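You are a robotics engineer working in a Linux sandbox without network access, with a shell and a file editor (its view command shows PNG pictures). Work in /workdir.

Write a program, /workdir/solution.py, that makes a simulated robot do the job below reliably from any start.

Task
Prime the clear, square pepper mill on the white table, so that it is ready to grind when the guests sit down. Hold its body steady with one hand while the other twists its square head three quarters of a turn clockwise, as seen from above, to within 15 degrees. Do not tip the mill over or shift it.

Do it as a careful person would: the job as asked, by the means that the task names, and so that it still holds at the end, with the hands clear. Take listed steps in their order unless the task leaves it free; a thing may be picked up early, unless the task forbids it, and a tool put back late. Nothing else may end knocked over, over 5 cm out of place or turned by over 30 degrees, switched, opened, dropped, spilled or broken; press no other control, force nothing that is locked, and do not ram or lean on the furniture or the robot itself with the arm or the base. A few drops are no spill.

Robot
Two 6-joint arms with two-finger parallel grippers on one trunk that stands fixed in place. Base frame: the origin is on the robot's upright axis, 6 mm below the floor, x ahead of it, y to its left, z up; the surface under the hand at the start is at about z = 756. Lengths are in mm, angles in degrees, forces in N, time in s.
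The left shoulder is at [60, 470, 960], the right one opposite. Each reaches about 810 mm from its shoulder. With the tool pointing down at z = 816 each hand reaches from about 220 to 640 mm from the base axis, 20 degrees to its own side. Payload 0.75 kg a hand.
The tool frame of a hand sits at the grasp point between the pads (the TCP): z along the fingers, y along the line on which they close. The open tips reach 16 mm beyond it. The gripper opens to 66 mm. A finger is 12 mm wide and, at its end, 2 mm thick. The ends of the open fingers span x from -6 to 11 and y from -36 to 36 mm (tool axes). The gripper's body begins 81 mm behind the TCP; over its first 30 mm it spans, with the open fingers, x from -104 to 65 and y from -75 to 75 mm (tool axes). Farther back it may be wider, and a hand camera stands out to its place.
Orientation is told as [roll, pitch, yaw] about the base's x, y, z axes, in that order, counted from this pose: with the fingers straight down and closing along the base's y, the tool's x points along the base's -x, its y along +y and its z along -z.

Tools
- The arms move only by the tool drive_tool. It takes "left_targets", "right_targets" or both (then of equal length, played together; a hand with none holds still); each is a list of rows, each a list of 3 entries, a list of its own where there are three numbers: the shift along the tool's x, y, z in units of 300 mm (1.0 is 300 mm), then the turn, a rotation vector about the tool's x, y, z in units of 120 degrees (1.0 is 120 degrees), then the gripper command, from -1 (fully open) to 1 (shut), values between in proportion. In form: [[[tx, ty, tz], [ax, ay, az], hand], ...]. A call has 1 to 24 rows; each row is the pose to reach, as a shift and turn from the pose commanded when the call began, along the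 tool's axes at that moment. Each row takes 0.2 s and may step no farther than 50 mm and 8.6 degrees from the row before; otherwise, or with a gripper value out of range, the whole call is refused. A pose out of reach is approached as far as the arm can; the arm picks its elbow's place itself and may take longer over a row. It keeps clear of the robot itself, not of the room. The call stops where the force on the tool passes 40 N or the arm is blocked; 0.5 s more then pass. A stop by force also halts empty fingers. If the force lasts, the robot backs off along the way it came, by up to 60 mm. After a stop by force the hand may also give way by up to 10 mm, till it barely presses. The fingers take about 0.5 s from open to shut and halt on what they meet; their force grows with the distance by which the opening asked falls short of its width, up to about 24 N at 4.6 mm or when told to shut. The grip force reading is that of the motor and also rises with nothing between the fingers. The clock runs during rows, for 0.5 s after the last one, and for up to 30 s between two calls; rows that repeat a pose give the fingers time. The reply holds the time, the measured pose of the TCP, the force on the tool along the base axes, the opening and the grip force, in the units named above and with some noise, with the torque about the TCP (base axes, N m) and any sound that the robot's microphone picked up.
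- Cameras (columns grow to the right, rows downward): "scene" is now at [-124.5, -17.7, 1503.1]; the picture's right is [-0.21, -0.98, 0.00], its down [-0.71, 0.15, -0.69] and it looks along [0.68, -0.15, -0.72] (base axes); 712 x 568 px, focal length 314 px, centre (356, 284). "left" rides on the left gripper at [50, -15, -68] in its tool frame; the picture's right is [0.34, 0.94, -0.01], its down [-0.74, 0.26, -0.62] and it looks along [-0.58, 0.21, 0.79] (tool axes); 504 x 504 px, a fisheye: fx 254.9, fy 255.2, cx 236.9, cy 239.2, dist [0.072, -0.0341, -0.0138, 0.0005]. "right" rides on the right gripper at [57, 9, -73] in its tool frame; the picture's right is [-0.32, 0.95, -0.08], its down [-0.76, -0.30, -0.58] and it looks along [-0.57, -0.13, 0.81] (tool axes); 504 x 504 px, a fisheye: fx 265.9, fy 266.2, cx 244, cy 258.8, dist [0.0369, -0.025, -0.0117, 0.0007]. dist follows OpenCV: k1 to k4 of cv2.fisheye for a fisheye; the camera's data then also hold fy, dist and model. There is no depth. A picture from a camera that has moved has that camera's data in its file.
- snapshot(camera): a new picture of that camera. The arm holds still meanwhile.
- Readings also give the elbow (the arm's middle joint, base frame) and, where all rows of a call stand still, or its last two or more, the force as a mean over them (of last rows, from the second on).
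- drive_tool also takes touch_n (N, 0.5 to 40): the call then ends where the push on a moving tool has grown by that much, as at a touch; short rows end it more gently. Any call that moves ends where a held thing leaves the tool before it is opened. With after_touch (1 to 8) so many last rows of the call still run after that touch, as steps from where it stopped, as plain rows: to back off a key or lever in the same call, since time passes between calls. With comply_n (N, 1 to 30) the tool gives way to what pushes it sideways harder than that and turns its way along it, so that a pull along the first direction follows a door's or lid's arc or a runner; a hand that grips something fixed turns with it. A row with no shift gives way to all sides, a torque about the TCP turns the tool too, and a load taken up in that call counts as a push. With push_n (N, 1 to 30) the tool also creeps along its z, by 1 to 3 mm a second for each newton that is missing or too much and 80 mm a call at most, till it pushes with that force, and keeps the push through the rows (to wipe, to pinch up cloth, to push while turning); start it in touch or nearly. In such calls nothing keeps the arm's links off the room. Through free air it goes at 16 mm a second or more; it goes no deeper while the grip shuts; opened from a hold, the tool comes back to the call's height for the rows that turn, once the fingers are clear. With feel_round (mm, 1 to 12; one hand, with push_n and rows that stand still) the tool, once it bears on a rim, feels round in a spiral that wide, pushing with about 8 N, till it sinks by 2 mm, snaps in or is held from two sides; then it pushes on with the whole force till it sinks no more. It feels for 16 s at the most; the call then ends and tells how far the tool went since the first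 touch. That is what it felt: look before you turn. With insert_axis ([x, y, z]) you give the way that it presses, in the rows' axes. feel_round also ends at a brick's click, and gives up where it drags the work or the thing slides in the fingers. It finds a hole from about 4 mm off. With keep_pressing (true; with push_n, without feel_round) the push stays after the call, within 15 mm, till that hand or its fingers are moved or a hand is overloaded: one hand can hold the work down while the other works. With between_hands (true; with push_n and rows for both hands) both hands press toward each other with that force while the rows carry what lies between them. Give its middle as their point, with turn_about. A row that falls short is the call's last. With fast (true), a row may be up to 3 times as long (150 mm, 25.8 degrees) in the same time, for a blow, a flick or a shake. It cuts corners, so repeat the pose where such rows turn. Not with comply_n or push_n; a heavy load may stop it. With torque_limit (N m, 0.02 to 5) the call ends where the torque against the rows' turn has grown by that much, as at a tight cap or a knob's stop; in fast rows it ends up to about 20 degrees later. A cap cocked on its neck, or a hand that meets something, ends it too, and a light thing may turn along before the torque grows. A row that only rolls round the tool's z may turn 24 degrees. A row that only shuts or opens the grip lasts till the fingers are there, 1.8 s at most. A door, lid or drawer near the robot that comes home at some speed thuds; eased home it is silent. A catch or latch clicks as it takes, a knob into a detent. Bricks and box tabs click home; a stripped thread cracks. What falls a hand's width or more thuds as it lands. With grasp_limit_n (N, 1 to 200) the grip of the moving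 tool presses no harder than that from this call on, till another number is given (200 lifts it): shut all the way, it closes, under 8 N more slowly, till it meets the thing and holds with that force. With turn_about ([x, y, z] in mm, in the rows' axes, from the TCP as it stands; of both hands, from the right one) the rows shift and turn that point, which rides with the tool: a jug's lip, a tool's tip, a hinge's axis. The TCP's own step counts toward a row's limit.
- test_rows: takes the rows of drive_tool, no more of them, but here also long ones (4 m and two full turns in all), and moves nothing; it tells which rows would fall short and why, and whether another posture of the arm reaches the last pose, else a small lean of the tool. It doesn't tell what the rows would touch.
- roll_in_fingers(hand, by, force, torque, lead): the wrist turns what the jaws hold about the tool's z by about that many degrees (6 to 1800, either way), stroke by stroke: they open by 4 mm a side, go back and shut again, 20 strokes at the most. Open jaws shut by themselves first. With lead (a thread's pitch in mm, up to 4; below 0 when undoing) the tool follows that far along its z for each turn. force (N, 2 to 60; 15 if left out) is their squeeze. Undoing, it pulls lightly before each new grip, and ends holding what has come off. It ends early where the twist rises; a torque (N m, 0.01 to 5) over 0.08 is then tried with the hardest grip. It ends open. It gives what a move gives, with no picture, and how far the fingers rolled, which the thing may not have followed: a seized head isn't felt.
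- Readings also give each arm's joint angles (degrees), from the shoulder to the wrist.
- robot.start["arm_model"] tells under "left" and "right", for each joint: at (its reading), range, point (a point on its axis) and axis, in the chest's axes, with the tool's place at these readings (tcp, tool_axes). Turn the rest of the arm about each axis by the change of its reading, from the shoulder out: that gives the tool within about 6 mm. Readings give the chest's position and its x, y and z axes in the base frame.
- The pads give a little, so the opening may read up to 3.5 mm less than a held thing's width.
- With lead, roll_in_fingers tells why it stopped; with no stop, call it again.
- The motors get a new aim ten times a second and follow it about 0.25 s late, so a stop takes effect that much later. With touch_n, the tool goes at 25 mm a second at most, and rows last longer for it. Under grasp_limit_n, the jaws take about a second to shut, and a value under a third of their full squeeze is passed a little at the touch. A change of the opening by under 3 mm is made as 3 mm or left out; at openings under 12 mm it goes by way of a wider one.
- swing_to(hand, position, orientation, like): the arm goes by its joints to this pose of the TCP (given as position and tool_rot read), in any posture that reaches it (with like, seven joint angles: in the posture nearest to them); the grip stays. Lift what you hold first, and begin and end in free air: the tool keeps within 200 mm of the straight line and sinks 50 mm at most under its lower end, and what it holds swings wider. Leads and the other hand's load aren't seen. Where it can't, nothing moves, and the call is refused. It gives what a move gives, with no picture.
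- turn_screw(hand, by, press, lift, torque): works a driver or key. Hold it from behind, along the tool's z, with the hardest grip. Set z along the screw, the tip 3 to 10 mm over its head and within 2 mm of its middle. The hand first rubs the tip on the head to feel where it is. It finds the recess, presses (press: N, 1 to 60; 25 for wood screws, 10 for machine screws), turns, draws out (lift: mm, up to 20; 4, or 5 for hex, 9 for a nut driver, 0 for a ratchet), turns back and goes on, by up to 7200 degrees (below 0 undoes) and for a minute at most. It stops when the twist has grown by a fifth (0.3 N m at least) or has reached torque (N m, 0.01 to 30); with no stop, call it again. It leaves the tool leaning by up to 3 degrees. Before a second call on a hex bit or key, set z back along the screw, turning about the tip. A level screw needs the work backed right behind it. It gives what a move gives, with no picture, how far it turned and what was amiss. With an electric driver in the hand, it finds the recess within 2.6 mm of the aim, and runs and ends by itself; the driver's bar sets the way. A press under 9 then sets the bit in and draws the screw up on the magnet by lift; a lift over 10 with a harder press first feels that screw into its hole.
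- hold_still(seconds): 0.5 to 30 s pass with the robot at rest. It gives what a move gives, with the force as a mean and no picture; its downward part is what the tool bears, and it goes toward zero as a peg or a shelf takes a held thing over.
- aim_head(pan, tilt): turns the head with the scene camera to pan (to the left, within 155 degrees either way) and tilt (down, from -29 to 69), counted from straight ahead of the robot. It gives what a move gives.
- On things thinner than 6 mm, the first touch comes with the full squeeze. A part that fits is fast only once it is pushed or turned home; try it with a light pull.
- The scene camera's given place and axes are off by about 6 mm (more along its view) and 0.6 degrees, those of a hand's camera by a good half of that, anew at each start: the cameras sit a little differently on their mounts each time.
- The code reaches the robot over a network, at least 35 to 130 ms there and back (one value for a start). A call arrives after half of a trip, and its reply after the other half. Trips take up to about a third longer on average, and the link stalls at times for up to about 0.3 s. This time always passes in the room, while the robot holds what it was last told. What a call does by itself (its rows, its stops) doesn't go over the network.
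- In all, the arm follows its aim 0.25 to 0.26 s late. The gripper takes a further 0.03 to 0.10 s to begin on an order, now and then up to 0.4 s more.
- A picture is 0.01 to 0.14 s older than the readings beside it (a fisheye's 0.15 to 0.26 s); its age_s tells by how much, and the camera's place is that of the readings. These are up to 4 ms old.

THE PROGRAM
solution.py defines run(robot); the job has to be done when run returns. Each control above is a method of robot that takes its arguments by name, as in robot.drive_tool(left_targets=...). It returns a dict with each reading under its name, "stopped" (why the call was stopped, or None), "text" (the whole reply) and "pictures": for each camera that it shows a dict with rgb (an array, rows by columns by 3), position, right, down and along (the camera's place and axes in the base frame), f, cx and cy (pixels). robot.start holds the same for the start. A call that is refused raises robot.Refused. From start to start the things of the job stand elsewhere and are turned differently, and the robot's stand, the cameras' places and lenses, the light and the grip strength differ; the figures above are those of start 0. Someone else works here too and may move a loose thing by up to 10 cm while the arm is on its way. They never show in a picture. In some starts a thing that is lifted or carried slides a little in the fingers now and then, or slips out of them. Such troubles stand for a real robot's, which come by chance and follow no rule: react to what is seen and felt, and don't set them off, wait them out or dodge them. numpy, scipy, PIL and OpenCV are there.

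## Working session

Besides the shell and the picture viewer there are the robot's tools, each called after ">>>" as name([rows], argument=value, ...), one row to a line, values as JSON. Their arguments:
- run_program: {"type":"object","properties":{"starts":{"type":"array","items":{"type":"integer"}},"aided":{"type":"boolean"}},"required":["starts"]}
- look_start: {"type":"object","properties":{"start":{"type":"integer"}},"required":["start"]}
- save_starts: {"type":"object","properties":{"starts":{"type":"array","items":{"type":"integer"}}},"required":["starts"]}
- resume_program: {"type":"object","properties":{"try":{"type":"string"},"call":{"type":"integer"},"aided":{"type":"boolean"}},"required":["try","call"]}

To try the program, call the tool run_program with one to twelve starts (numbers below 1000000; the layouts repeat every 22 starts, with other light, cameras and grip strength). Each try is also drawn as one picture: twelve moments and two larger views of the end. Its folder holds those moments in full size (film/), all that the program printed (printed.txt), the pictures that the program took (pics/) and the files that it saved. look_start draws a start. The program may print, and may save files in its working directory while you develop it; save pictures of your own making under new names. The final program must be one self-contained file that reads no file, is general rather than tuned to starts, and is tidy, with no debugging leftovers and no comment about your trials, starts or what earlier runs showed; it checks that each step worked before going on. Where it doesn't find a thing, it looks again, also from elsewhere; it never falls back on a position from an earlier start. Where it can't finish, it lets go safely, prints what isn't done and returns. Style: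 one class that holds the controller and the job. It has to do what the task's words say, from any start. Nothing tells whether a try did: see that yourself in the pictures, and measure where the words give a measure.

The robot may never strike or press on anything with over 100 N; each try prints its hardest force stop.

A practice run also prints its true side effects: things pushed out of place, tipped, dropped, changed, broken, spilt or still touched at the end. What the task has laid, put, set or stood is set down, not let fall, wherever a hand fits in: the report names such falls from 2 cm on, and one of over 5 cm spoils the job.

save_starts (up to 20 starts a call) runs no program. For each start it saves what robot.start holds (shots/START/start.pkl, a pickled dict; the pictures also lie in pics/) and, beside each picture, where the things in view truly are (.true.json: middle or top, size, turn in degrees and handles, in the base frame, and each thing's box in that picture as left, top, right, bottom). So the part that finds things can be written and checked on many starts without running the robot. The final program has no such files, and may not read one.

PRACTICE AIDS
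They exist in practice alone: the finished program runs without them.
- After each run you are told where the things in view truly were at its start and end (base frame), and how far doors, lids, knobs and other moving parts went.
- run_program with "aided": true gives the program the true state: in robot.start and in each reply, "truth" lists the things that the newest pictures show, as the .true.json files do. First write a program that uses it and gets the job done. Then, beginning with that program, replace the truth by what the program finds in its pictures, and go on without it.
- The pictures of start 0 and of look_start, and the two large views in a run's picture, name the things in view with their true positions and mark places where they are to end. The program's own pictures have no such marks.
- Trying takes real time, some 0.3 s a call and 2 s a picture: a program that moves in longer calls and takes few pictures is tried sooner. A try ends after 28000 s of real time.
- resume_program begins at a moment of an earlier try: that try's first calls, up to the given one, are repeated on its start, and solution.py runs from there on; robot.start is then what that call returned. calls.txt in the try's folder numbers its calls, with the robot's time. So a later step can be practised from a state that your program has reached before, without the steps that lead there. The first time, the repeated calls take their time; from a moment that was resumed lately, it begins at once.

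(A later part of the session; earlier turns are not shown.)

```bash
cd /workdir && sed -n 480,1000p solution.py
```

```text
            corner, half = flat * (face + along), (flat - 2) * along
            if facing[i] != facing[(i + 1) % 4]:
                add(corner + (bottom + 4) * UP, corner + (top - 4) * UP, corner, round((top - bottom) / 17), True)
            if facing[i] or eye[2] > top:
                centre = flat * face + (top - ROUNDING) * UP
                add(centre - half, centre + half, face + UP, 3, facing[i] != (eye[2] > top))
            if facing[i] and bottom == 0:
                centre = flat * face + ROUNDING * UP
                add(centre - half, centre + half, face - UP, 3, True)
        return edges

    def edge_marks(self, pic, pieces, dark):
        """Look across each piece for edges: dark-to-light steps if dark is set, else any faint mark.

        Returns the pieces' normals in the picture, and the offsets and weights of their four best marks.
        """
        at = self.project(pic, pieces)
        along = at[:, -1] - at[:, 0]
        normals = unit(along[:, ::-1] * [-1, 1])
        offsets = np.arange(-10, 10.01, 0.25)
        grid = at[:, :, None] + offsets[:, None] * normals[:, None, None]
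        profile = map_coordinates(pic.grey, [grid[..., 1], grid[..., 0]], order=1, mode="nearest").mean(1)
        signal = 4 * gaussian_filter1d(profile, 2, axis=1, order=1, mode="nearest")
        if dark:
            strength = (signal / (profile.max(1, keepdims=True) + 20) - 0.015) / 0.08
        else:
            signal = gaussian_filter1d(np.hypot(signal, 1.1 * np.gradient(signal, 0.25, axis=1)), 2, axis=1)
            strength = (signal / (np.quantile(signal, 0.4, axis=1, keepdims=True) + 0.15) - 1.2) / 2
        peak = (signal > np.roll(signal, 1, 1)) & (signal >= np.roll(signal, -1, 1)) & (np.abs(offsets) < 8)
        trust = self.pixel(pic.usable, at).all(1) * np.minimum(np.linalg.norm(along, axis=1) / 8, 1)
        weights = np.clip(strength, 0, 1) * peak * trust[:, None]
        best = np.argsort(-weights, 1)[:, :4]
        return normals, offsets[best], np.take_along_axis(weights, best, 1)

    def match(self, pic, pose, edges, dark):
        """The marks near edges that ride with a pose, and how a change of that pose moves the edges."""
        pieces = np.array([piece for piece, _ in edges])
        normals, offsets, weights = self.edge_marks(pic, pieces @ pose[1].T + pose[0], dark)
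        poses = [pose] + [moved(pose, step) for step in 0.01 * np.eye(6)]
        points = np.array([pieces[:, SAMPLES // 2] @ axes.T + place for place, axes in poses])
        at = self.project(pic, points)
        scale = pic.focal[0] / np.linalg.norm(points[0] - pic.place, axis=1)
        blur = np.hypot(0.3 if dark else 0.5, scale * [vague for _, vague in edges])
        return SimpleNamespace(jac=((at[1:] - at[0]) * normals).sum(-1).T / 0.01,
                               offsets=offsets, weights=weights, blur=blur[:, None])

    @staticmethod
    def eye(pic, pose):
        """The camera's place, told from the foot of a mill with this pose."""
        return (pic.place - pose[0]) @ pose[1] + MIDDLE * UP

    @staticmethod
    def align(match, prior, off, step, widths):
        """The step that lays the edges on their marks, and the information that they give."""
        for width in widths:
            blur = match.blur * width
            miss = match.offsets - (match.jac @ step)[:, None]
            belief = match.weights * np.exp(-0.5 * (miss / (1.6 * blur)) ** 2)
            belief = belief / (belief.sum(1, keepdims=True) + 0.15) / blur ** 2
            info = match.jac.T @ (match.jac * belief.sum(1, keepdims=True))
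            step = step + np.linalg.solve(info + prior, match.jac.T @ (belief * miss).sum(1) - prior @ (off + step))
        return step, info

    @staticmethod
    def support(match, steps):
        """How much of the edges lies on marks after each of these steps."""
        miss = match.offsets - (steps @ match.jac.T)[..., None]
        return (match.weights * np.exp(-0.5 * (miss / (1.6 * match.blur)) ** 2)).max(-1).sum(-1)

    def fit_core(self, pic, guess, cov):
        """The mill's pose but for its yaw, near a guess; None if its core doesn't show there."""
        def pick(places, axes):
            off = places - guess[0]
            score = sum(self.core_score(pic, places, axes[:, 2], gap) for gap in (2.5, 5)) / 2
            score -= 0.002 * (off @ np.linalg.inv(cov[:3, :3]) * off).sum(1)
            return score.max(), (places[score.argmax()], axes)

        prior = np.linalg.inv(cov)
        best = (-1.0, guess)
        for spread in (1.5, 0.7, 0.3):
            place, axes = best[1]
            for turn in self.random.multivariate_normal(np.zeros(3), cov[3:, 3:], 8) * [1, 1, 0] * min(spread, 1):
                places = self.random.multivariate_normal(place, cov[:3, :3] * spread ** 2, 700)
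                best = max(best, pick(places, rot(turn) @ axes), key=lambda found: found[0])
        pose = best[1]
        for slide, widths in ((0, (8, 6, 4, 3)), (24, (6, 4, 3)), (0, (4, 3, 2, 1.5))):
            pose = pick(pose[0] + np.arange(-slide, slide + 1)[:, None] * pose[1][:, 2], pose[1])[1]
            match = self.match(pic, pose, self.core_edges(self.eye(pic, pose)), dark=True)
            step, info = self.align(match, prior, difference(pose, guess), np.zeros(6), widths)
            pose = moved(pose, step)
        if self.core_score(pic, pose[0][None], pose[1][:, 2], 2.5)[0] < 0.2:
            return None
        return pose, info

    def yaw_merits(self, pic):
        """How well the clear parts' edges fit a picture: by the body's yaw (rows) and the head's (columns)."""
        steps = self.random.multivariate_normal(np.zeros(6), pic.scatter, 600, method="eigh")
        eye = self.eye(pic, pic.mill)
        body, head = (
            np.array([self.support(self.match(pic, pic.mill, self.box_edges(eye, *part, yaw), dark=False), steps)
                      for yaw in YAWS])
            for part in ((0, BODY_TOP), (HEAD_BOTTOM, HEAD_TOP)))
        return (body[:, None] + head).max(-1)

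    # ------------------------------------------------------------------ the filter

    def begin_estimate(self, middle, eye):
        """Start afresh from a place that was seen from eye."""
        self.anchor = (middle, np.eye(3))
        self.state = np.r_[np.zeros(6), ARM_MEAN, ARM_MEAN]
        self.cov = np.diag(np.r_[11, 11, 3, 0.1, 0.1, 0.1, ARM_SPREAD, ARM_SPREAD] ** 2)
        ray = (middle - eye) / (middle - eye)[2]
        self.cov[:3, :3] += 10 ** 2 * np.outer(ray, ray)

    def mill(self):
        return moved(self.anchor, self.state[:6])

    def correct(self, jac, miss, noise):
        gain = self.cov @ jac.T @ np.linalg.inv(jac @ self.cov @ jac.T + noise)
        self.state = self.state + gain @ miss
        self.cov = self.cov - gain @ jac @ self.cov
        self.cov = (self.cov + self.cov.T) / 2
        self.anchor, self.state[:6] = self.mill(), 0

    def loosen(self, *shifts):
        """Allow for the mill having slid by about these shifts, either way."""
        for shift in shifts:
            self.cov[:3, :3] += np.outer(shift, shift)

    def expected(self, pic):
        """How the mill should appear in a picture, and how that changes with the state."""
        def view(state):
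            return self.as_seen(pic, moved(self.anchor, state[:6]), state)

        guess = view(self.state)
        steps = 0.01 * np.eye(len(self.state))
        return guess, np.array([difference(view(self.state + step), guess) for step in steps]).T / 0.01

    def sight_fingers(self, pic):
        """Learn where the camera sits on its hand from the open fingers' outline."""
        pieces = np.concatenate([
            self.line(a + 0.1 * (b - a), b + 0.1 * (a - b), n)
            for outline in (FINGER_OUTLINE[::-1], FINGER_OUTLINE * [1, -1, 1])
            for a, b, n in zip(outline, outline[1:], (4, 2, 4))])
        place, axes = pic.tool
        normals = self.edge_marks(pic, pieces @ axes.T + place, dark=True)[0]
        shifts = block(*[np.arange(-11, 12)] * 3)
        at = self.project(pic, (pieces[:, SAMPLES // 2] + shifts[:, None]) @ axes.T + place)
        score = sum(np.clip(self.pixel(pic.log, at + gap * normals) - self.pixel(pic.log, at - gap * normals),
                            -0.2, 0.6).mean(1) for gap in (2, 5)) / 2
        if score.max() < 0.42:
            return
        pose = (place + axes @ shifts[score.argmax()], axes)
        match = self.match(pic, pose, [(piece, 0.1) for piece in pieces], dark=True)
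        prior = np.diag([0.1] * 3 + [1e4] * 3)
        step, _ = self.align(match, prior, np.zeros(6), np.zeros(6), (4, 3, 2, 1.5))
        jac = np.eye(len(self.state))[ARM_STATE[pic.camera] + 12:][:3]
        shift = (place - pose[0] - step[:3]) @ axes
        self.correct(jac, shift - jac @ self.state, np.diag([1.2, 0.7, 1.5]) ** 2)

    def look(self, hand, fingers=False):
        """Find the mill with a hand's camera and learn from that; returns the picture."""
        self.read(self.robot.hold_still(seconds=0.7))
        pic = self.picture(hand)
        if fingers:
            self.sight_fingers(pic)
        self.mask_hands(pic)
        guess, jac = self.expected(pic)
        cov = jac @ self.cov @ jac.T
        fit = self.fit_core(pic, guess, 2 * cov + np.diag([4, 4, 2, 1, 1, 1]) ** 2)
        if fit is None:
            raise self.Setback(f"the {hand} camera doesn't show the mill")
        pic.mill, info = fit
        depth = 0.015 * (pic.mill[0] - pic.place)
        pic.scatter = 2 * np.linalg.inv(info + 0.01 * np.eye(6))
        pic.scatter[:3, :3] += np.outer(depth, depth)
        noise = pic.scatter + np.diag([0.7, 0.7, 0.7, 0.4, 0.4, 0.4]) ** 2
        miss = difference(pic.mill, guess)
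        surprise = miss @ np.linalg.solve(cov + noise, miss)
        if surprise > 20 + 10 * self.setbacks:
            raise self.Setback("the mill isn't where it was expected")
        self.correct(jac, miss, noise * max(1, surprise / 15))
        pic.scatter = np.linalg.inv(np.linalg.inv(pic.scatter) + np.diag([0, 0, 0, 0.3, 0.3, 2]))
        return pic

    # ------------------------------------------------------------- finding the mill

    def spot(self, pic):
        """The mill's middle in a picture of the scene camera, or None."""
        places = block(np.arange(-300, 1000, 6), np.arange(-1400, 1400, 6), (TABLE_HEIGHT + MIDDLE,))
        across = unit(np.cross(places - pic.place, UP))
        at = self.project(pic, places - 15 * UP + np.array([0, -30, 30])[:, None, None] * across)
        shade = self.pixel(pic.log, at)
        white = np.quantile(pic.log, 0.97) - 0.7
        beside = shade[1:].min(0)
        places = places[self.pixel(pic.usable, at).all(0) & (beside > shade[0] + 0.35) & (beside > white)]
        if not len(places):
            return None
        places = (places[:, None] + block((-1.5, 1.5), (-1.5, 1.5), (0,))).reshape(-1, 3)
        score = sum(self.core_score(pic, places, UP, gap) for gap in (5, 9)) / 2
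        for place in self.unconfirmed:
            score[np.linalg.norm(places - place, axis=1) < 40] -= 0.07
        return places[score.argmax()] if score.max() > 0.38 else None

    def find_mill(self):
        """Find the mill with the scene camera; if need be with the head turned about."""
        self.park()
        for pan, tilt in (self.robot.start["head pan, tilt"], (0, 48), (-45, 40), (45, 40), (-85, 35), (85, 35)):
            self.robot.aim_head(pan=pan, tilt=tilt)
            self.read(self.robot.hold_still(seconds=0.5))
            pic = self.picture("scene")
            self.mask_hands(pic)
            middle = self.spot(pic)
            if middle is not None:
                self.unconfirmed.append(middle)
                self.begin_estimate(middle, pic.place)
                return
        raise self.Failed("the mill isn't to be seen")

    def outward(self, hand):
        """The bearing from a shoulder to the mill."""
        return bearing(self.mill()[0] - self.arms[hand].points[1])

    def lookout(self, hand, aside, away, above, dip):
        """A pose from which a hand looks down on the mill, turned to its own side by aside."""
        toward = rot(UP * (self.outward(hand) + (aside if hand == "right" else -aside)))
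        return self.mill()[0] + toward @ [-away, 0, above], toward @ rot([0, dip - 90, 0]) @ FINGERS_DOWN

    def survey(self):
        """Look down on the mill from several sides, to learn how its body and its head are turned."""
        for hand in HANDS:
            if np.linalg.norm(self.mill()[0] - self.arms[hand].points[1]) > 850:
                raise self.Failed(f"the mill stands beyond the {hand} arm's reach and may not be shifted")
        veer = 8 * (self.setbacks % 3)      # other views after a setback
        self.swing_both({hand: self.lookout(hand, veer, 150, 190, 70) for hand in HANDS})
        pics = [self.look(hand, fingers=True) for hand in HANDS]
        for hand, watcher in (HANDS, HANDS[::-1]):
            for aside in (-15, 30):
                self.swing(hand, self.lookout(hand, veer + aside, 115, 160, 55))
                pics.append(self.look(hand, fingers=True))
            self.look(watcher)
        self.unconfirmed.clear()
        off = wrap(YAWS - YAWS[:, None] - self.head_start + self.turned, 90)
        merits = sum(self.yaw_merits(pic) for pic in pics) - np.minimum((off / 4) ** 2, 6)
        body, head = np.unravel_index(merits.argmax(), merits.shape)
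        if merits.max() - merits[np.abs(wrap(YAWS - YAWS[body], 90)) > 12].max() < 3:
            raise self.Setback("the mill's faces don't show clearly")
        self.anchor = (self.anchor[0], self.anchor[1] @ rot(UP * YAWS[body]))
        if self.touched:
            self.turned -= off[body, head]
        elif abs(off[body, head]) > 6:
            self.head_start += off[body, head]

    # -------------------------------------------------------------------- planning

    def aim(self, role, heading, back=0.0, lift=0.0, nod=0.0):
        """A hand's pose for its grip, turned by heading about the mill's axis and drawn back."""
        middle, axes = self.mill()
        tool = axes @ rot(UP * heading) @ rot([0, role.dip + nod - 90, 0]) @ FINGERS_DOWN
        return middle + (role.height + lift - MIDDLE) * axes[:, 2] - (role.short + back) * tool[:, 2], tool

    def ease(self, hand, q):
        """How far an arm is from its full stretch and its joints' ends, in mm or the like."""
        if q is None:
            return -np.inf
        return min(self.slack(hand, q) - 8, 6 * (np.abs(q[:, None] - self.arms[hand].limits).min() - 1.5))

    def can_pass(self, role, aims):
        """Whether a hand gets from its grip through these places, within reach and clear of the robot's stand."""
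        q, corners = role.q, np.concatenate(self.hand_parts(role.hand))
        for place, axes in (self.aim(role, *aim) for aim in aims):
            q = self.joints_for(role.hand, (place, axes), q)
            x, _, z = (corners @ axes.T + place).T
            if self.ease(role.hand, q) <= 0 or np.any((x < STAND_FRONT) & (z < STAND_TOP)):
                return False
        return True

    def holds(self, hand):
        """The ways in which a hand can hold the body."""
        yaw = bearing(self.mill()[1][:, 0])
        for heading in (0, 90, 180, 270):
            if abs(wrap(yaw + heading - self.outward(hand))) > 90:
                continue
            way_in = [(heading, *stand_off) for stand_off in (HOLD_NEAR, HOLD_MIDWAY, HOLD_FAR)]
            for (dip, height), short in product(HOLDS, (5, 11, 17)):
                role = SimpleNamespace(hand=hand, heading=heading, dip=dip, height=height, short=short)
                role.q = self.posture(hand, self.aim(role, heading))
                ease = self.ease(hand, role.q)
                if ease > 0 and abs(role.q[4]) > 12 and self.can_pass(role, way_in):
                    role.cost = 15 / ease + (short / 17) ** 3 - 0.01 * dip + 0.5 * self.tried["hold", hand, dip]
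                    yield role

    def twists(self, hand):
        """The arcs through which a hand can carry the head: from the heading end + span down to end."""
        straight = wrap(self.outward(hand) - bearing(self.mill()[1][:, 0]))
        headings = {i: 5 * (round(straight / 5) + i) for i in range(-22, 23)}
        for dip, (short, span) in product((32, 24, 15), ((6, 90), (12, 80), (14, 70))):
            grip = SimpleNamespace(hand=hand, dip=dip, height=148 - 0.15 * dip, short=short, span=span)
            joints = {0: self.posture(hand, self.aim(grip, headings[0]))}
            if joints[0] is None or abs(joints[0][4]) < 10:
                continue
            for i in sorted(headings, key=abs)[1:]:
                last = joints[i - np.sign(i)]
                joints[i] = None if last is None else self.joints_for(hand, self.aim(grip, headings[i]), last)
            eases = {i: self.ease(hand, q) for i, q in joints.items()}
            cost = 8 / (abs(joints[0][4]) - 5) + 0.01 * (90 - span) ** 2 + 0.5 * self.tried["twist", hand, dip]
            for i, end in headings.items():
                role = SimpleNamespace(**vars(grip), end=end, q=joints[i])
                ease = min(eases.get(i + k, 0) for k in range(span // 5 + 1))
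                way_in = [(end, *TWIST_FAR)] + [(h, *TWIST_NEAR) for h in np.linspace(end, end + span, 6)]
                if ease > 0 and self.can_pass(role, way_in):
                    role.cost = cost + 30 / ease + 0.3 * (end % 90 != 0)
                    yield role

    def plan(self):
        """Share the work between the hands so that both reach well and keep clear of each other."""
        plans = []
        for holder, twister in (HANDS, HANDS[::-1]):
            tree, cloud = cKDTree(self.hand_cloud(holder)), self.hand_cloud(twister)
            pairs = product(self.holds(holder), self.twists(twister))
            for hold, twist in sorted(pairs, key=lambda pair: pair[0].cost + pair[1].cost):
                if plans and hold.cost + twist.cost + 0.7 > min(plan[0] for plan in plans):
                    break
                side = wrap(hold.heading - twist.end - twist.span / 2)
                if abs(side) < twist.span / 2 + 55:
                    continue
                place, axes = self.aim(hold, hold.heading)
                nearest = self.aim(twist, twist.end + twist.span * (side > 0))
                points = (cloud @ nearest[1].T + nearest[0] - place) @ axes
                gap = min(tree.query(points, distance_upper_bound=50)[0].min(), 50)
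                if gap > 10:
                    plans.append((hold.cost + twist.cost + 30 / (gap - 8), hold, twist))
        if not plans:
            raise self.Setback("the hands can't both get at the mill where it stands")
        self.hold, self.twist = min(plans, key=lambda plan: plan[0])[1:3]
        self.tried.update([("hold", self.hold.hand, self.hold.dip), ("twist", self.twist.hand, self.twist.dip)])

    # --------------------------------------------------------------------- the job

    def heading(self):
        """The twisting hand's heading about the mill's axis, within half a turn of the strokes' end."""
        across = self.true_pose(self.twist.hand)[1][:, 1] @ self.mill()[1]
        return self.twist.end + wrap(bearing(across) - 90 - self.twist.end)

    def circle(self, heading, *stand_off):
        """Take the open twisting hand round the mill to a heading."""
        first = self.heading()
        headings = np.linspace(first, heading, int(abs(heading - first) / 5) + 2)[1:]
        self.follow(self.twist.hand, [self.aim(self.twist, h, *stand_off) for h in headings])

    def take_hold(self):
        """Bring both hands up and grip the body. Whichever hand waits watches that the mill stays put."""
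        hold, twist = self.hold, self.twist
        self.swing(hold.hand, self.aim(hold, hold.heading, *HOLD_FAR), hold.q)
        self.look(twist.hand)
        self.look(hold.hand)
        self.move(hold.hand, self.aim(hold, hold.heading, *HOLD_MIDWAY))
        self.look(hold.hand)
        self.swing(twist.hand, self.aim(twist, twist.end, *TWIST_FAR), twist.q)
        self.look(twist.hand)
        self.move(twist.hand, self.aim(twist, twist.end, *TWIST_NEAR))
        for share in (0, 0.5, 1):
            self.circle(twist.end + share * twist.span, *TWIST_NEAR)
            self.look(twist.hand)
        self.look(hold.hand)
        self.arms[hold.hand].close_by = True
        self.move(hold.hand, self.aim(hold, hold.heading, *HOLD_NEAR))
        self.look(twist.hand)
        self.look(hold.hand)
        self.settle(hold.hand, self.aim(hold, hold.heading, 45))
        self.grip(hold, hold.heading)
        self.loosen(3 * self.true_pose(hold.hand)[1][:, 1])
        with suppress(self.Setback):        # the core may not show against the holding hand
            self.look(twist.hand)
        self.move(twist.hand, self.aim(twist, twist.end + twist.span, 110))

    def grip(self, role, heading):
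        """Slide the open fingers over the mill from close by and shut them."""
        self.settle(role.hand, self.aim(role, heading), 7)
        self.set_grip(role.hand, SHUT)
        self.check_grips()

    def check_grips(self):
        """Shut fingers must lie flat on two sides of the mill."""
        for hand, arm in self.arms.items():
            width = self.reading[hand + "_grip_width"]
            if arm.grip == SHUT and abs(width - 2 * HALF_WIDTH) > 5:
                raise self.Setback(f"the {hand} hand's grip is {width:.0f} mm wide")

    def stroke(self):
        """Grip the head, carry it round as far as the arc or the job allows, and open the fingers.

        An arc of less than a quarter turn is made up for by gripping the head a little askew.
        """
        twist, to_go = self.twist, TURN - self.turned
        skew = (90 - twist.span) / 2
        lowest = twist.end + 4 - skew
        face = lowest + (self.head_start - self.turned - lowest) % 90
        first = min(np.clip(twist.end + to_go, face, face + skew), twist.end + twist.span)
        last = np.clip(first - to_go, twist.end, first + 30)
        self.arms[twist.hand].close_by = self.touched = True
        if self.distance(twist.hand) > 30 or abs(first - self.heading()) > 20:
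            self.draw_back(twist.hand, 70)
            self.move(twist.hand, self.aim(twist, self.heading(), 65))
            self.circle(first, 65)
            self.settle(twist.hand, self.aim(twist, first, 45))
        self.grip(twist, first)
        place, axes = self.true_pose(twist.hand)
        pivot = self.mill()[0] + (twist.height - MIDDLE) * UP
        pivot -= (pivot - place) @ axes[:, 1] * axes[:, 1]
        begun = self.heading()
        turns = [rot(UP * angle) for angle in np.linspace(0, last - begun, int(abs(last - begun) / 3) + 2)[1:]]
        try:
            for k in range(0, len(turns), 11):
                self.follow(twist.hand, [(pivot + turn @ (place - pivot), turn @ axes) for turn in turns[k:k + 11]])
                self.check_grips()
        finally:
            self.turned += begun - self.heading()
        self.set_grip(twist.hand, OPEN)

    def distance(self, hand):
        """How far a hand's grasp point is from the mill's axis."""
        return np.linalg.norm((self.true_pose(hand)[0] - self.mill()[0])[:2])

    def draw_back(self, hand, distance):
        """Draw an open hand straight back to about this far from the mill's axis, or as far as its arm allows."""
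        place, axes = self.true_pose(hand)
        q, poses = self.arms[hand].q, []
        for back in np.arange(8, distance - self.distance(hand) + 4, 8):
            pose = (place - back * axes[:, 2], axes)
            q = self.joints_for(hand, pose, q)
            if q is None:
                break
            poses.append(pose)
        self.follow(hand, poses)

    def let_go(self):
        """Take the hands off the mill, the holding one last."""
        for role in (self.twist, self.hold):
            if role and self.arms[role.hand].close_by:
                if self.arms[role.hand].grip == SHUT:
                    self.set_grip(role.hand, OPEN)
                self.draw_back(role.hand, 170)
                self.arms[role.hand].close_by = False

    def park(self):
        """Raise the hands to the sides, out of the way and out of the scene camera's view."""
        axes = rot([0, -20, 0]) @ FINGERS_DOWN
        self.swing_both({hand: (np.array([320.0, y, 1120]), axes) for hand, y in zip(HANDS, (330, -330))})

    def work(self):
        """Look at the mill and do what is left of the job, until a look shows that it is done."""
        found = False
        for _ in range(7):
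            try:
                self.let_go()
                if not found:
                    self.find_mill()
                found = True
                self.survey()
                if abs(self.turned - TURN) < TOLERANCE - 5:
                    return
                self.plan()
                self.take_hold()
                for _ in range(9):
                    if abs(self.turned - TURN) > 4:
                        self.stroke()
                self.loosen([5, 0, 0], [0, 5, 0])
            except (self.Setback, self.robot.Refused) as trouble:
                print(f"Starting over: {trouble}.")
                self.setbacks += 1
                found = False
        raise self.Failed("it went wrong too often")

    def run(self):
        try:
            self.work()
            print(f"The mill is primed: its head is turned {self.turned:.0f} degrees clockwise.")
        except self.Failed as trouble:
            print(f"Not done: {trouble}. The head is turned {self.turned:.0f} of {TURN:.0f} degrees.")
        for _ in range(3):
            try:
                self.let_go()
                self.park()
                return
            except (self.Setback, self.robot.Refused) as trouble:
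                print(f"The hands aren't clear yet: {trouble}.")


def run(robot):
    MillPrimer(robot).run()
```

>>> run_program(starts=[110,111,112,113,114,115,116,117,118,119,120,121])

```text
start 110: the program ran to its end; ended at 179 s after 121 calls; force stops 0; side effects: none; picture: runs/014_start110/film.png
truly, at the start (base frame, mm): pepper mill middle [512.0, 25.0, 819.0], turned 96.0 degrees; pepper mill head middle [512.0, 25.0, 899.0], turned to -0.0 degrees (shut 0.0, open 360.0)
truly, at the end (base frame, mm): pepper mill middle [513.0, 25.0, 819.0], turned 96.0 degrees; pepper mill head middle [513.0, 25.0, 899.0], turned to 270.8 degrees (shut 0.0, open 360.0); napkin middle [490.0, -470.0, 778.0], its own corners [[534.0, -562.0, 790.0], [434.0, -554.0, 782.0], [435.0, -550.0, 797.0], [515.0, -564.0, 797.0]], 18% lying open; square plate middle [487.0, -472.0, 770.0], turned -3.0 degrees; paper place mat middle [531.0, -448.0, 758.0], its own corners [[279.0, -581.0, 758.0], [730.0, -631.0, 759.0], [776.0, -319.0, 759.0], [325.0, -268.0, 758.0]], 100% lying open
truly, parts that move: pepper mill head turns from 0 (shut) to 360 (open) degrees: -0 at the start, -0 to 270.8 on the way, 270.8 at the end
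The mill is primed: its head is turned 270 degrees clockwise.

start 111: the program ran to its end; ended at 187 s after 118 calls; force stops 0; side effects: none; picture: runs/014_start111/film.png
truly, at the start (base frame, mm): pepper mill middle [426.0, 120.0, 815.0], turned -98.0 degrees; pepper mill head middle [426.0, 120.0, 895.0], turned to -0.0 degrees (shut 0.0, open 360.0); napkin middle [429.0, -309.0, 774.0], its own corners [[489.0, -392.0, 787.0], [388.0, -402.0, 778.0], [389.0, -398.0, 794.0], [470.0, -397.0, 793.0]], 18% lying open
truly, at the end (base frame, mm): pepper mill middle [425.0, 120.0, 815.0], turned -97.0 degrees; pepper mill head middle [425.0, 120.0, 895.0], turned to 271.5 degrees (shut 0.0, open 360.0); napkin middle [429.0, -309.0, 774.0], its own corners [[489.0, -392.0, 787.0], [388.0, -402.0, 778.0], [389.0, -398.0, 794.0], [470.0, -397.0, 793.0]], 18% lying open; square plate middle [426.0, -311.0, 766.0], turned 8.0 degrees; paper place mat middle [465.0, -279.0, 754.0], its own corners [[241.0, -457.0, 755.0], [693.0, -424.0, 755.0], [682.0, -108.0, 756.0], [230.0, -141.0, 755.0]], 100% lying open
truly, parts that move: pepper mill head turns from 0 (shut) to 360 (open) degrees: -0 at the start, -0.2 to 271.5 on the way, 271.5 at the end
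The mill is primed: its head is turned 272 degrees clockwise.

start 112: the program ran to its end; ended at 7 s after 7 calls; force stops 0; side effects: none; picture: runs/014_start112/film.png
truly, at the start (base frame, mm): pepper mill middle [394.0, -712.0, 822.0], turned -28.0 degrees; pepper mill head middle [394.0, -712.0, 902.0], turned to 0.0 degrees (shut 0.0, open 360.0)
truly, at the end (base frame, mm): pepper mill middle [394.0, -712.0, 822.0], turned -28.0 degrees; pepper mill head middle [394.0, -712.0, 902.0], turned to 0.0 degrees (shut 0.0, open 360.0)
truly, parts that move: pepper mill head turns from 0 (shut) to 360 (open) degrees: 0 at the start, 0 to 0 on the way, 0 at the end
Not done: the mill stands beyond the left arm's reach and may not be shifted. The head is turned 0 of 270 degrees.

start 113: the program ran to its end; ended at 206 s after 128 calls; force stops 0; side effects: none; picture: runs/014_start113/film.png
truly, at the start (base frame, mm): pepper mill middle [475.0, 9.0, 820.0], turned -65.0 degrees; pepper mill head middle [475.0, 9.0, 900.0], turned to 0.0 degrees (shut 0.0, open 360.0)
truly, at the end (base frame, mm): pepper mill middle [474.0, 9.0, 820.0], turned -65.0 degrees; pepper mill head middle [474.0, 9.0, 900.0], turned to 270.0 degrees (shut 0.0, open 360.0); napkin middle [570.0, -353.0, 778.0], its own corners [[633.0, -434.0, 791.0], [532.0, -447.0, 783.0], [533.0, -443.0, 798.0], [614.0, -440.0, 798.0]], 18% lying open; square plate middle [567.0, -356.0, 770.0], turned 10.0 degrees
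truly, parts that move: pepper mill head turns from 0 (shut) to 360 (open) degrees: 0 at the start, -0.1 to 270 on the way, 270 at the end
The mill is primed: its head is turned 270 degrees clockwise.

start 114: the program ran to its end; ended at 182 s after 119 calls; force stops 0; side effects: none; picture: runs/014_start114/film.png
truly, at the start (base frame, mm): pepper mill middle [452.0, 38.0, 803.0], turned 172.0 degrees; pepper mill head middle [452.0, 38.0, 883.0], turned to -0.0 degrees (shut 0.0, open 360.0)
truly, at the end (base frame, mm): pepper mill middle [454.0, 37.0, 803.0], turned 172.0 degrees; pepper mill head middle [454.0, 37.0, 883.0], turned to 269.7 degrees (shut 0.0, open 360.0); napkin middle [493.0, -339.0, 762.0], its own corners [[556.0, -419.0, 774.0], [456.0, -434.0, 766.0], [457.0, -430.0, 782.0], [538.0, -425.0, 781.0]], 18% lying open; square plate middle [490.0, -342.0, 754.0], turned 10.0 degrees; paper place mat middle [528.0, -308.0, 742.0], its own corners [[312.0, -495.0, 742.0], [762.0, -443.0, 743.0], [737.0, -128.0, 744.0], [287.0, -179.0, 743.0]], 100% lying open
truly, parts that move: pepper mill head turns from 0 (shut) to 360 (open) degrees: -0 at the start, -0 to 269.7 on the way, 269.7 at the end
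The mill is primed: its head is turned 270 degrees clockwise.

start 115: the program ran to its end; ended at 211 s after 140 calls; force stops 0; side effects: none; picture: runs/014_start115/film.png
truly, at the start (base frame, mm): pepper mill middle [397.0, 151.0, 816.0], turned 25.0 degrees; pepper mill head middle [397.0, 151.0, 896.0], turned to 0.0 degrees (shut 0.0, open 360.0)
truly, at the end (base frame, mm): pepper mill middle [398.0, 152.0, 816.0], turned 25.0 degrees; pepper mill head middle [398.0, 152.0, 896.0], turned to 269.0 degrees (shut 0.0, open 360.0); napkin middle [465.0, -280.0, 775.0], its own corners [[528.0, -360.0, 788.0], [428.0, -374.0, 780.0], [429.0, -370.0, 795.0], [510.0, -366.0, 794.0]], 18% lying open; square plate middle [463.0, -282.0, 767.0], turned 10.0 degrees; paper place mat middle [500.0, -249.0, 755.0], its own corners [[283.0, -434.0, 756.0], [734.0, -385.0, 756.0], [711.0, -70.0, 757.0], [261.0, -119.0, 756.0]], 100% lying open
truly, parts that move: pepper mill head turns from 0 (shut) to 360 (open) degrees: 0 at the start, -0.7 to 269 on the way, 269 at the end
The mill is primed: its head is turned 270 degrees clockwise.

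start 116: the program ran to its end; ended at 184 s after 119 calls; force stops 0; side effects: none; picture: runs/014_start116/film.png
truly, at the start (base frame, mm): pepper mill middle [507.0, 12.0, 815.0], turned -174.0 degrees; pepper mill head middle [507.0, 12.0, 894.0], turned to 0.0 degrees (shut 0.0, open 360.0)
truly, at the end (base frame, mm): pepper mill middle [507.0, 11.0, 815.0], turned -173.0 degrees; pepper mill head middle [507.0, 11.0, 894.0], turned to 269.8 degrees (shut 0.0, open 360.0)
truly, parts that move: pepper mill head turns from 0 (shut) to 360 (open) degrees: 0 at the start, 0 to 269.8 on the way, 269.8 at the end
The mill is primed: its head is turned 268 degrees clockwise.

start 117: the program ran to its end; ended at 209 s after 140 calls; force stops 0; side effects: none; picture: runs/014_start117/film.png
truly, at the start (base frame, mm): pepper mill middle [537.0, 9.0, 818.0], turned 109.0 degrees; pepper mill head middle [537.0, 9.0, 898.0], turned to -0.0 degrees (shut 0.0, open 360.0)
truly, at the end (base frame, mm): pepper mill middle [537.0, 9.0, 818.0], turned 109.0 degrees; pepper mill head middle [537.0, 9.0, 898.0], turned to 269.8 degrees (shut 0.0, open 360.0)
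truly, parts that move: pepper mill head turns from 0 (shut) to 360 (open) degrees: -0 at the start, -1.1 to 269.8 on the way, 269.8 at the end
The mill is primed: its head is turned 268 degrees clockwise.

start 118: the program ran to its end; ended at 199 s after 126 calls; force stops 0; side effects: none; picture: runs/014_start118/film.png
truly, at the start (base frame, mm): pepper mill middle [424.0, -132.0, 810.0], turned 82.0 degrees; pepper mill head middle [424.0, -132.0, 890.0], turned to -0.0 degrees (shut 0.0, open 360.0); napkin middle [419.0, -399.0, 769.0], its own corners [[468.0, -489.0, 782.0], [367.0, -485.0, 774.0], [368.0, -482.0, 789.0], [448.0, -491.0, 788.0]], 18% lying open; square plate middle [416.0, -401.0, 761.0], turned 0.0 degrees; paper place mat middle [459.0, -374.0, 749.0], its own corners [[214.0, -521.0, 750.0], [666.0, -548.0, 750.0], [696.0, -233.0, 751.0], [244.0, -206.0, 750.0]], 100% lying open
truly, at the end (base frame, mm): pepper mill middle [425.0, -132.0, 810.0], turned 82.0 degrees; pepper mill head middle [425.0, -132.0, 890.0], turned to 269.6 degrees (shut 0.0, open 360.0); napkin middle [419.0, -399.0, 769.0], its own corners [[468.0, -489.0, 782.0], [367.0, -485.0, 774.0], [368.0, -482.0, 789.0], [448.0, -491.0, 788.0]], 18% lying open; square plate middle [416.0, -401.0, 761.0], turned 0.0 degrees; paper place mat middle [459.0, -374.0, 749.0], its own corners [[214.0, -521.0, 750.0], [666.0, -548.0, 750.0], [696.0, -233.0, 751.0], [244.0, -206.0, 750.0]], 100% lying open
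truly, parts that move: pepper mill head turns from 0 (shut) to 360 (open) degrees: -0 at the start, -0 to 269.6 on the way, 269.6 at the end
The mill is primed: its head is turned 270 degrees clockwise.

start 119: the program ran to its end; ended at 182 s after 118 calls; force stops 0; side effects: none; picture: runs/014_start119/film.png
truly, at the start (base frame, mm): pepper mill middle [468.0, -4.0, 811.0], turned 77.0 degrees; pepper mill head middle [468.0, -4.0, 890.0], turned to 0.0 degrees (shut 0.0, open 360.0)
truly, at the end (base frame, mm): pepper mill middle [467.0, -4.0, 811.0], turned 77.0 degrees; pepper mill head middle [467.0, -4.0, 890.0], turned to 270.6 degrees (shut 0.0, open 360.0); napkin middle [568.0, -408.0, 769.0], its own corners [[614.0, -499.0, 782.0], [513.0, -493.0, 774.0], [515.0, -489.0, 789.0], [595.0, -501.0, 789.0]], 18% lying open
truly, parts that move: pepper mill head turns from 0 (shut) to 360 (open) degrees: 0 at the start, 0 to 270.6 on the way, 270.6 at the end
The mill is primed: its head is turned 270 degrees clockwise.

start 120: the program ran to its end; ended at 11 s after 10 calls; force stops 0; side effects: none; picture: runs/014_start120/film.png
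truly, at the start (base frame, mm): pepper mill middle [87.0, -1118.0, 822.0], turned 157.0 degrees; pepper mill head middle [87.0, -1118.0, 902.0], turned to -0.0 degrees (shut 0.0, open 360.0)
truly, at the end (base frame, mm): 
truly, parts that move: pepper mill head turns from 0 (shut) to 360 (open) degrees: -0 at the start, -0 to -0 on the way, -0 at the end
Not done: the mill stands beyond the right arm's reach and may not be shifted. The head is turned 0 of 270 degrees.

start 121: the program ran to its end; ended at 207 s after 128 calls; force stops 0; side effects: none; picture: runs/014_start121/film.png
truly, at the start (base frame, mm): pepper mill middle [418.0, 5.0, 805.0], turned 169.0 degrees; pepper mill head middle [418.0, 5.0, 885.0], turned to -0.0 degrees (shut 0.0, open 360.0)
truly, at the end (base frame, mm): pepper mill middle [420.0, 5.0, 805.0], turned 169.0 degrees; pepper mill head middle [420.0, 5.0, 885.0], turned to 269.9 degrees (shut 0.0, open 360.0); napkin middle [549.0, -403.0, 763.0], its own corners [[611.0, -485.0, 776.0], [511.0, -497.0, 768.0], [512.0, -493.0, 783.0], [592.0, -490.0, 783.0]], 18% lying open; square plate middle [546.0, -406.0, 755.0], turned 9.0 degrees
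truly, parts that move: pepper mill head turns from 0 (shut) to 360 (open) degrees: -0 at the start, -0.1 to 269.9 on the way, 269.9 at the end
The mill is primed: its head is turned 270 degrees clockwise.
```

```bash
cd /workdir && cat runs/014_start120/calls.txt | cut -c1-200; ls runs/014_start120/pics; cat runs/014_start112/calls.txt | cut -c1-200; grep -h "" runs/014_start*/printed.txt
```

```text
1 1.5 s swing_to
2 4.4 s swing_to
3 5.4 s aim_head
4 6.5 s hold_still
5 6.5 s snapshot
6 8.4 s aim_head
7 9.5 s hold_still
8 9.5 s snapshot
9 10.5 s swing_to
10 11.3 s swing_to
000_left.json
000_left.png
000_right.json
000_right.png
000_scene.json
000_scene.png
006_scene.json
006_scene.png
009_scene.json
009_scene.png
1 1.4 s swing_to
2 2.9 s swing_to
3 4.0 s aim_head
4 5.0 s hold_still
5 5.1 s snapshot
6 6.1 s swing_to
7 7.0 s swing_to
The mill is primed: its head is turned 270 degrees clockwise.
The mill is primed: its head is turned 272 degrees clockwise.
Not done: the mill stands beyond the left arm's reach and may not be shifted. The head is turned 0 of 270 degrees.
The mill is primed: its head is turned 270 degrees clockwise.
The mill is primed: its head is turned 270 degrees clockwise.
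The mill is primed: its head is turned 270 degrees clockwise.
The mill is primed: its head is turned 268 degrees clockwise.
The mill is primed: its head is turned 268 degrees clockwise.
The mill is primed: its head is turned 270 degrees clockwise.
The mill is primed: its head is turned 270 degrees clockwise.
Not done: the mill stands beyond the right arm's reach and may not be shifted. The head is turned 0 of 270 degrees.
The mill is primed: its head is turned 270 degrees clockwise.
```

View /workdir/runs/014_start120/film.png

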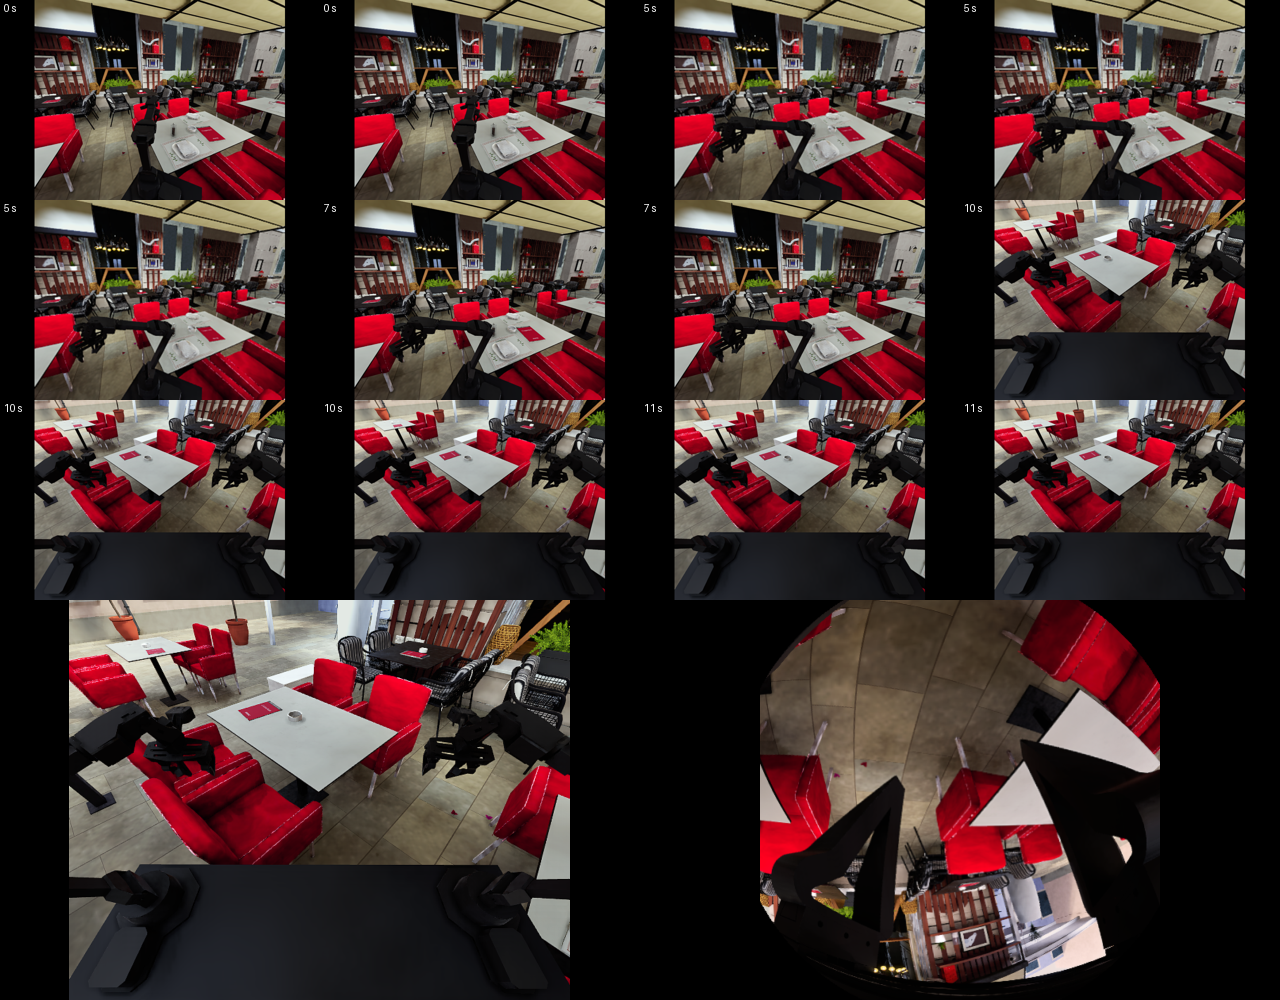

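```bash
cd /workdir && cat dev/dry.py | head -80; cat dev/ed.py; cat dev/build.sh; ls shots | wc -l; ls runs | wc -l; cat runs/014_start120/pics/009_scene.json
```

```text
import sys,os,json; sys.path.insert(0,'/workdir/dev')
import sol_dbg
from sol_dbg import *
for n in ('dbg_move','dbg_yaw'): setattr(sol_dbg,n,lambda *a,**k:None)
class Dry(MillPrimer):
    def setup(s,true,yaw):
        s.true,s.yaw,s.log=true,yaw,[]; s.cl={h:s.hand_cloud(h)[::3] for h in HANDS}; s.reading=dict(s.reading)
    def pts(s,h,q):
        (p,a),P,_=s.chain(h,q); return np.r_[s.cl[h]@a.T+p,np.linspace(P[2],P[4],12)]
    def path(s,h,qs,tag):
        o=[x for x in HANDS if x!=h][0]; tree=cKDTree(s.pts(o,s.arms[o].q)); m=[]
        for q in qs:
            p=s.pts(h,q); d=p-s.true+MIDDLE*UP
            m.append((np.hypot(np.maximum(np.hypot(d[:,0],d[:,1])-34,0),np.maximum(d[:,2]-174,0)).min(),d[:,2].min(),tree.query(p,distance_upper_bound=200)[0].min(),s.slack(h,q),np.abs(q[:,None]-s.arms[h].limits).min()))
        s.log.append((tag,h[0],np.minimum(np.min(m,0),999),np.abs(np.diff(qs,axis=0)).max() if len(qs)>1 else 0)); s.arms[h].q=qs[-1]
    def swing_joints(s,h,q):
        s.path(h,np.linspace(s.arms[h].q,q,15),'S:'+[f.name for f in traceback.extract_stack() if not f.name.startswith('swing')][-1])
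    def follow(s,h,poses,retries=0):
        qs=[s.arms[h].q]
        for p in poses:
            qs.append(s.joints_for(h,p,qs[-1]))
            if qs[-1] is None: raise RuntimeError('follow reach '+str([f.name for f in traceback.extract_stack()][-4:]))
        s.path(h,np.array(qs),'F')
    def set_grip(s,h,g): s.arms[h].grip=g; s.reading[h+'_grip_width']=50 if g>0 else 66
    def look(s,h,**k): return None
    def find_mill(s,shot=None): s.park(); s.begin_estimate(s.true,np.array([0,0,1500.]))
    def yaw_merits(s,pic):
        y=s.yaw-bearing(s.mill()[1][:,0]); return -wrap(YAWS[:,None]-y,90)**2-wrap(YAWS-y+s.turned,90)**2
for i in map(int,sys.argv[1:]):
    st=pickle.load(open(f'/workdir/shots/{i}/start.pkl','rb')); t=json.load(open(f'/workdir/shots/{i}/pics/000_scene.true.json'))['things'][0]
    j=Dry(SimpleNamespace(start=st,Refused=KeyError)); j.setup(np.r_[t['centre'][:2],t['foot_top_z'][0]+65],t['yaw']); print(i,end=' ')
    try: j.run()
    except Exception as e: print('   EXC',repr(e))
    print('    swings(mill,table,other):',' '.join('%s%s%d/%d/%d'%(tag[2],h,*m[:3]) for tag,h,m,_ in j.log if tag!='F'))
    F=[l for l in j.log if l[0]=='F']
    if F: print('    follows min table/other/slack/limit',np.min([l[2] for l in F],0)[1:],'max step',max(l[3] for l in F).round())
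P='/workdir/dev/main.py'
def cut(a,b,new):
    s=open(P).read(); i=s.index(a); j=s.index(b,i) if b else len(s); open(P,'w').write(s[:i]+new+s[j:])
def rep(a,b):
    s=open(P).read(); assert s.count(a)==1,(a,s.count(a)); open(P,'w').write(s.replace(a,b))
#!/bin/bash
cd /workdir
if [ "$1" = final ]; then grep -v '#DBG' dev/main.py > solution.py; else cat dev/main.py dev/dbg.py > solution.py; fi
cat dev/main.py dev/dbg.py > dev/sol_dbg.py
python3 -m py_compile solution.py
24
73
{"position": [-124.3, -0.0, 1500.4], "right": [-0.0007, -1.0, 0.0], "down": [-0.7436, 0.0005, -0.6686], "along": [0.6686, -0.0005, -0.7436], "f": 292.0, "cx": 356.0, "cy": 284.0, "age_s": 0.064}
```

```bash
cd /workdir && grep -n "def spot" -A75 dev/main.py; cat dev/replay.py | head -60
```

```text
679:    def spot(self, pic):
680-        """The mill's middle in a picture of the scene camera, or None."""
681-        places = block(np.arange(-300, 1000, 6), np.arange(-1400, 1400, 6), (TABLE_HEIGHT + MIDDLE,))
682-        across = unit(np.cross(places - pic.place, UP))
683-        at = self.project(pic, places - 15 * UP + np.array([0, -30, 30])[:, None, None] * across)
684-        shade = self.pixel(pic.log, at)
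685-        white = np.quantile(pic.log, 0.97) - 0.7
686-        beside = shade[1:].min(0)
687-        places = places[self.pixel(pic.usable, at).all(0) & (beside > shade[0] + 0.35) & (beside > white)]
688-        if not len(places):
689-            return None
690-        places = (places[:, None] + block((-1.5, 1.5), (-1.5, 1.5), (0,))).reshape(-1, 3)
691-        score = sum(self.core_score(pic, places, UP, gap) for gap in (5, 9)) / 2
692-        for place in self.unconfirmed:
693-            score[np.linalg.norm(places - place, axis=1) < 40] -= 0.07
694-        dbg_spot(self, places, score) #DBG
695-        return places[score.argmax()] if score.max() > 0.38 else None
696-
697-    def find_mill(self):
698-        """Find the mill with the scene camera; if need be with the head turned about."""
699-        self.park()
700-        for pan, tilt in (self.robot.start["head pan, tilt"], (0, 48), (-45, 40), (45, 40), (-85, 35), (85, 35)):
701-            self.robot.aim_head(pan=pan, tilt=tilt)
702-            self.read(self.robot.hold_still(seconds=0.5))
703-            pic = self.picture("scene")
704-            self.mask_hands(pic)
705-            middle = self.spot(pic)
706-            if middle is not None:
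707-                self.unconfirmed.append(middle)
708-                self.begin_estimate(middle, pic.place)
709-                return
710-        raise self.Failed("the mill isn't to be seen")
711-
712-    def outward(self, hand):
713-        """The bearing from a shoulder to the mill."""
714-        return bearing(self.mill()[0] - self.arms[hand].points[1])
715-
716-    def lookout(self, hand, aside, away, above, dip):
717-        """A pose from which a hand looks down on the mill, turned to its own side by aside."""
718-        toward = rot(UP * (self.outward(hand) + (aside if hand == "right" else -aside)))
719-        return self.mill()[0] + toward @ [-away, 0, above], toward @ rot([0, dip - 90, 0]) @ FINGERS_DOWN
720-
721-    def survey(self):
722-        """Look down on the mill from several sides, to learn how its body and its head are turned."""
723-        for hand in HANDS:
724-            if np.linalg.norm(self.mill()[0] - self.arms[hand].points[1]) > 850:
725-                raise self.Failed(f"the mill stands beyond the {hand} arm's reach and may not be shifted")
726-        veer = 8 * (self.setbacks % 3)      # other views after a setback
727-        self.swing_both({hand: self.lookout(hand, veer, 150, 190, 70) for hand in HANDS})
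728-        pics = [self.look(hand, fingers=True) for hand in HANDS]
729-        for hand, watcher in (HANDS, HANDS[::-1]):
730-            for aside in (-15, 30):
731-                self.swing(hand, self.lookout(hand, veer + aside, 115, 160, 55))
732-                pics.append(self.look(hand, fingers=True))
733-            self.look(watcher)
734-        self.unconfirmed.clear()
735-        off = wrap(YAWS - YAWS[:, None] - self.head_start + self.turned, 90)
736-        merits = sum(self.yaw_merits(pic) for pic in pics) - np.minimum((off / 4) ** 2, 6)
737-        body, head = np.unravel_index(merits.argmax(), merits.shape)
738-        dbg_yaw(self, merits + np.minimum((off / 4) ** 2, 6), off, body, head) #DBG
739-        if merits.max() - merits[np.abs(wrap(YAWS - YAWS[body], 90)) > 12].max() < 3:
740-            raise self.Setback("the mill's faces don't show clearly")
741-        self.anchor = (self.anchor[0], self.anchor[1] @ rot(UP * YAWS[body]))
742-        if self.touched:
743-            self.turned -= off[body, head]
744-        elif abs(off[body, head]) > 6:
745-            self.head_start += off[body, head]
746-
747-    # -------------------------------------------------------------------- planning
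748-
749-    def aim(self, role, heading, back=0.0, lift=0.0, nod=0.0):
750-        """A hand's pose for its grip, turned by heading about the mill's axis and drawn back."""
751-        middle, axes = self.mill()
752-        tool = axes @ rot(UP * heading) @ rot([0, role.dip + nod - 90, 0]) @ FINGERS_DOWN
753-        return middle + (role.height + lift - MIDDLE) * axes[:, 2] - (role.short + back) * tool[:, 2], tool
754-
# replay the recorded looks through the filter with several seeds
import os; os.environ['OMP_NUM_THREADS']=os.environ['OPENBLAS_NUM_THREADS']='1'
import sys,glob,io,contextlib; sys.path.insert(0,'/workdir/dev')
import sol_dbg
from sol_dbg import *
from multiprocessing import Pool
cv2.setNumThreads(1)
def one(a):
    run,seed=a
    D=pickle.load(open(run+'/looks.pkl','rb')); cur={}
    j=MillPrimer(SimpleNamespace(start=D['start'],hold_still=lambda seconds:cur['reading'],snapshot=lambda camera:dict(pictures={camera:cur['shot']})))
    j.random=np.random.default_rng(seed); out={}; k=0
    def log(s,pic,guess,pose,surprise): out[cur['i']]=(pose,surprise,s.dbg_core[1],guess,pic.camera)
    sol_dbg.dbg_look=log; sol_dbg.dbg_shot=lambda *a:None
    with contextlib.redirect_stdout(io.StringIO()):
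        for i,L in enumerate(D['looks']):
            cur.update(L,i=i); j.read(L['reading'])
            if L['hand']=='scene':
                p=j.picture('scene'); m=j.spot(p); k=0
                if m is not None: j.begin_estimate(m,p.place)
                continue
            if 1 in L['grips'] or (i and 1 in D['looks'][i-1]['grips']): j.loosen(4)
            high=j.read_pose(L['hand'])[1][2,2]<-0.7
            try: j.look(L['hand'],fingers=high)
            except j.Lost: pass
    return out
if __name__=='__main__':
    runs=sorted(sum((glob.glob(f'/workdir/runs/{a}') for a in sys.argv[2:]),[])); runs=[r for r in runs if os.path.exists(r+'/looks.pkl')]; n=int(sys.argv[1])
    with Pool() as P: R=P.map(one,[(r,s) for r in runs for s in range(n)],1)
    pickle.dump((runs,n,R),open('/tmp/replay.pkl','wb'))
    tot=bad=0; S=[]
    for k,r in enumerate(runs):
        Rs=R[k*n:k*n+n]; msgs=[]
        for i in Rs[0]:
            ps=[x[i][0][0] for x in Rs if x[i][0] is not None]
            for s,x in enumerate(Rs):
                tot+=1
                if x[i][0] is None: msgs.append('#%d/s%d LOST %.2f'%(i,s,x[i][2])); continue
                d=np.linalg.norm(x[i][0][0]-np.median(ps,0)); S.append(x[i][1])
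                if d>6 or x[i][1]>18: msgs.append('#%d/s%d d%.0f s%.0f c%.2f'%(i,s,d,x[i][1],x[i][2])); bad+=1
        print(os.path.basename(r),'; '.join(msgs))
    print(bad,'of',tot,'surprise quantiles',np.quantile(S,[.5,.9,.99]))
    for name,ids in (('survey',range(3,9)),('holder',(10,11,16,18)),('twister',(12,13,14,15,17,19)),('final',range(20,28))):
        M=np.array([[*difference(x[i][0],x[i][3])[:3],x[i][1]] for x in R if len(x)==27 for i in ids if x[i][0] is not None])
        print(name,'xy rms %.1f max %.1f | z rms %.1f max %.1f | surprise mean %.1f max %.0f'%(np.sqrt((M[:,:2]**2).sum(1).mean()),np.hypot(*M[:,:2].T).max(),np.sqrt((M[:,2]**2).mean()),np.abs(M[:,2]).max(),M[:,3].mean(),M[:,3].max()))
```

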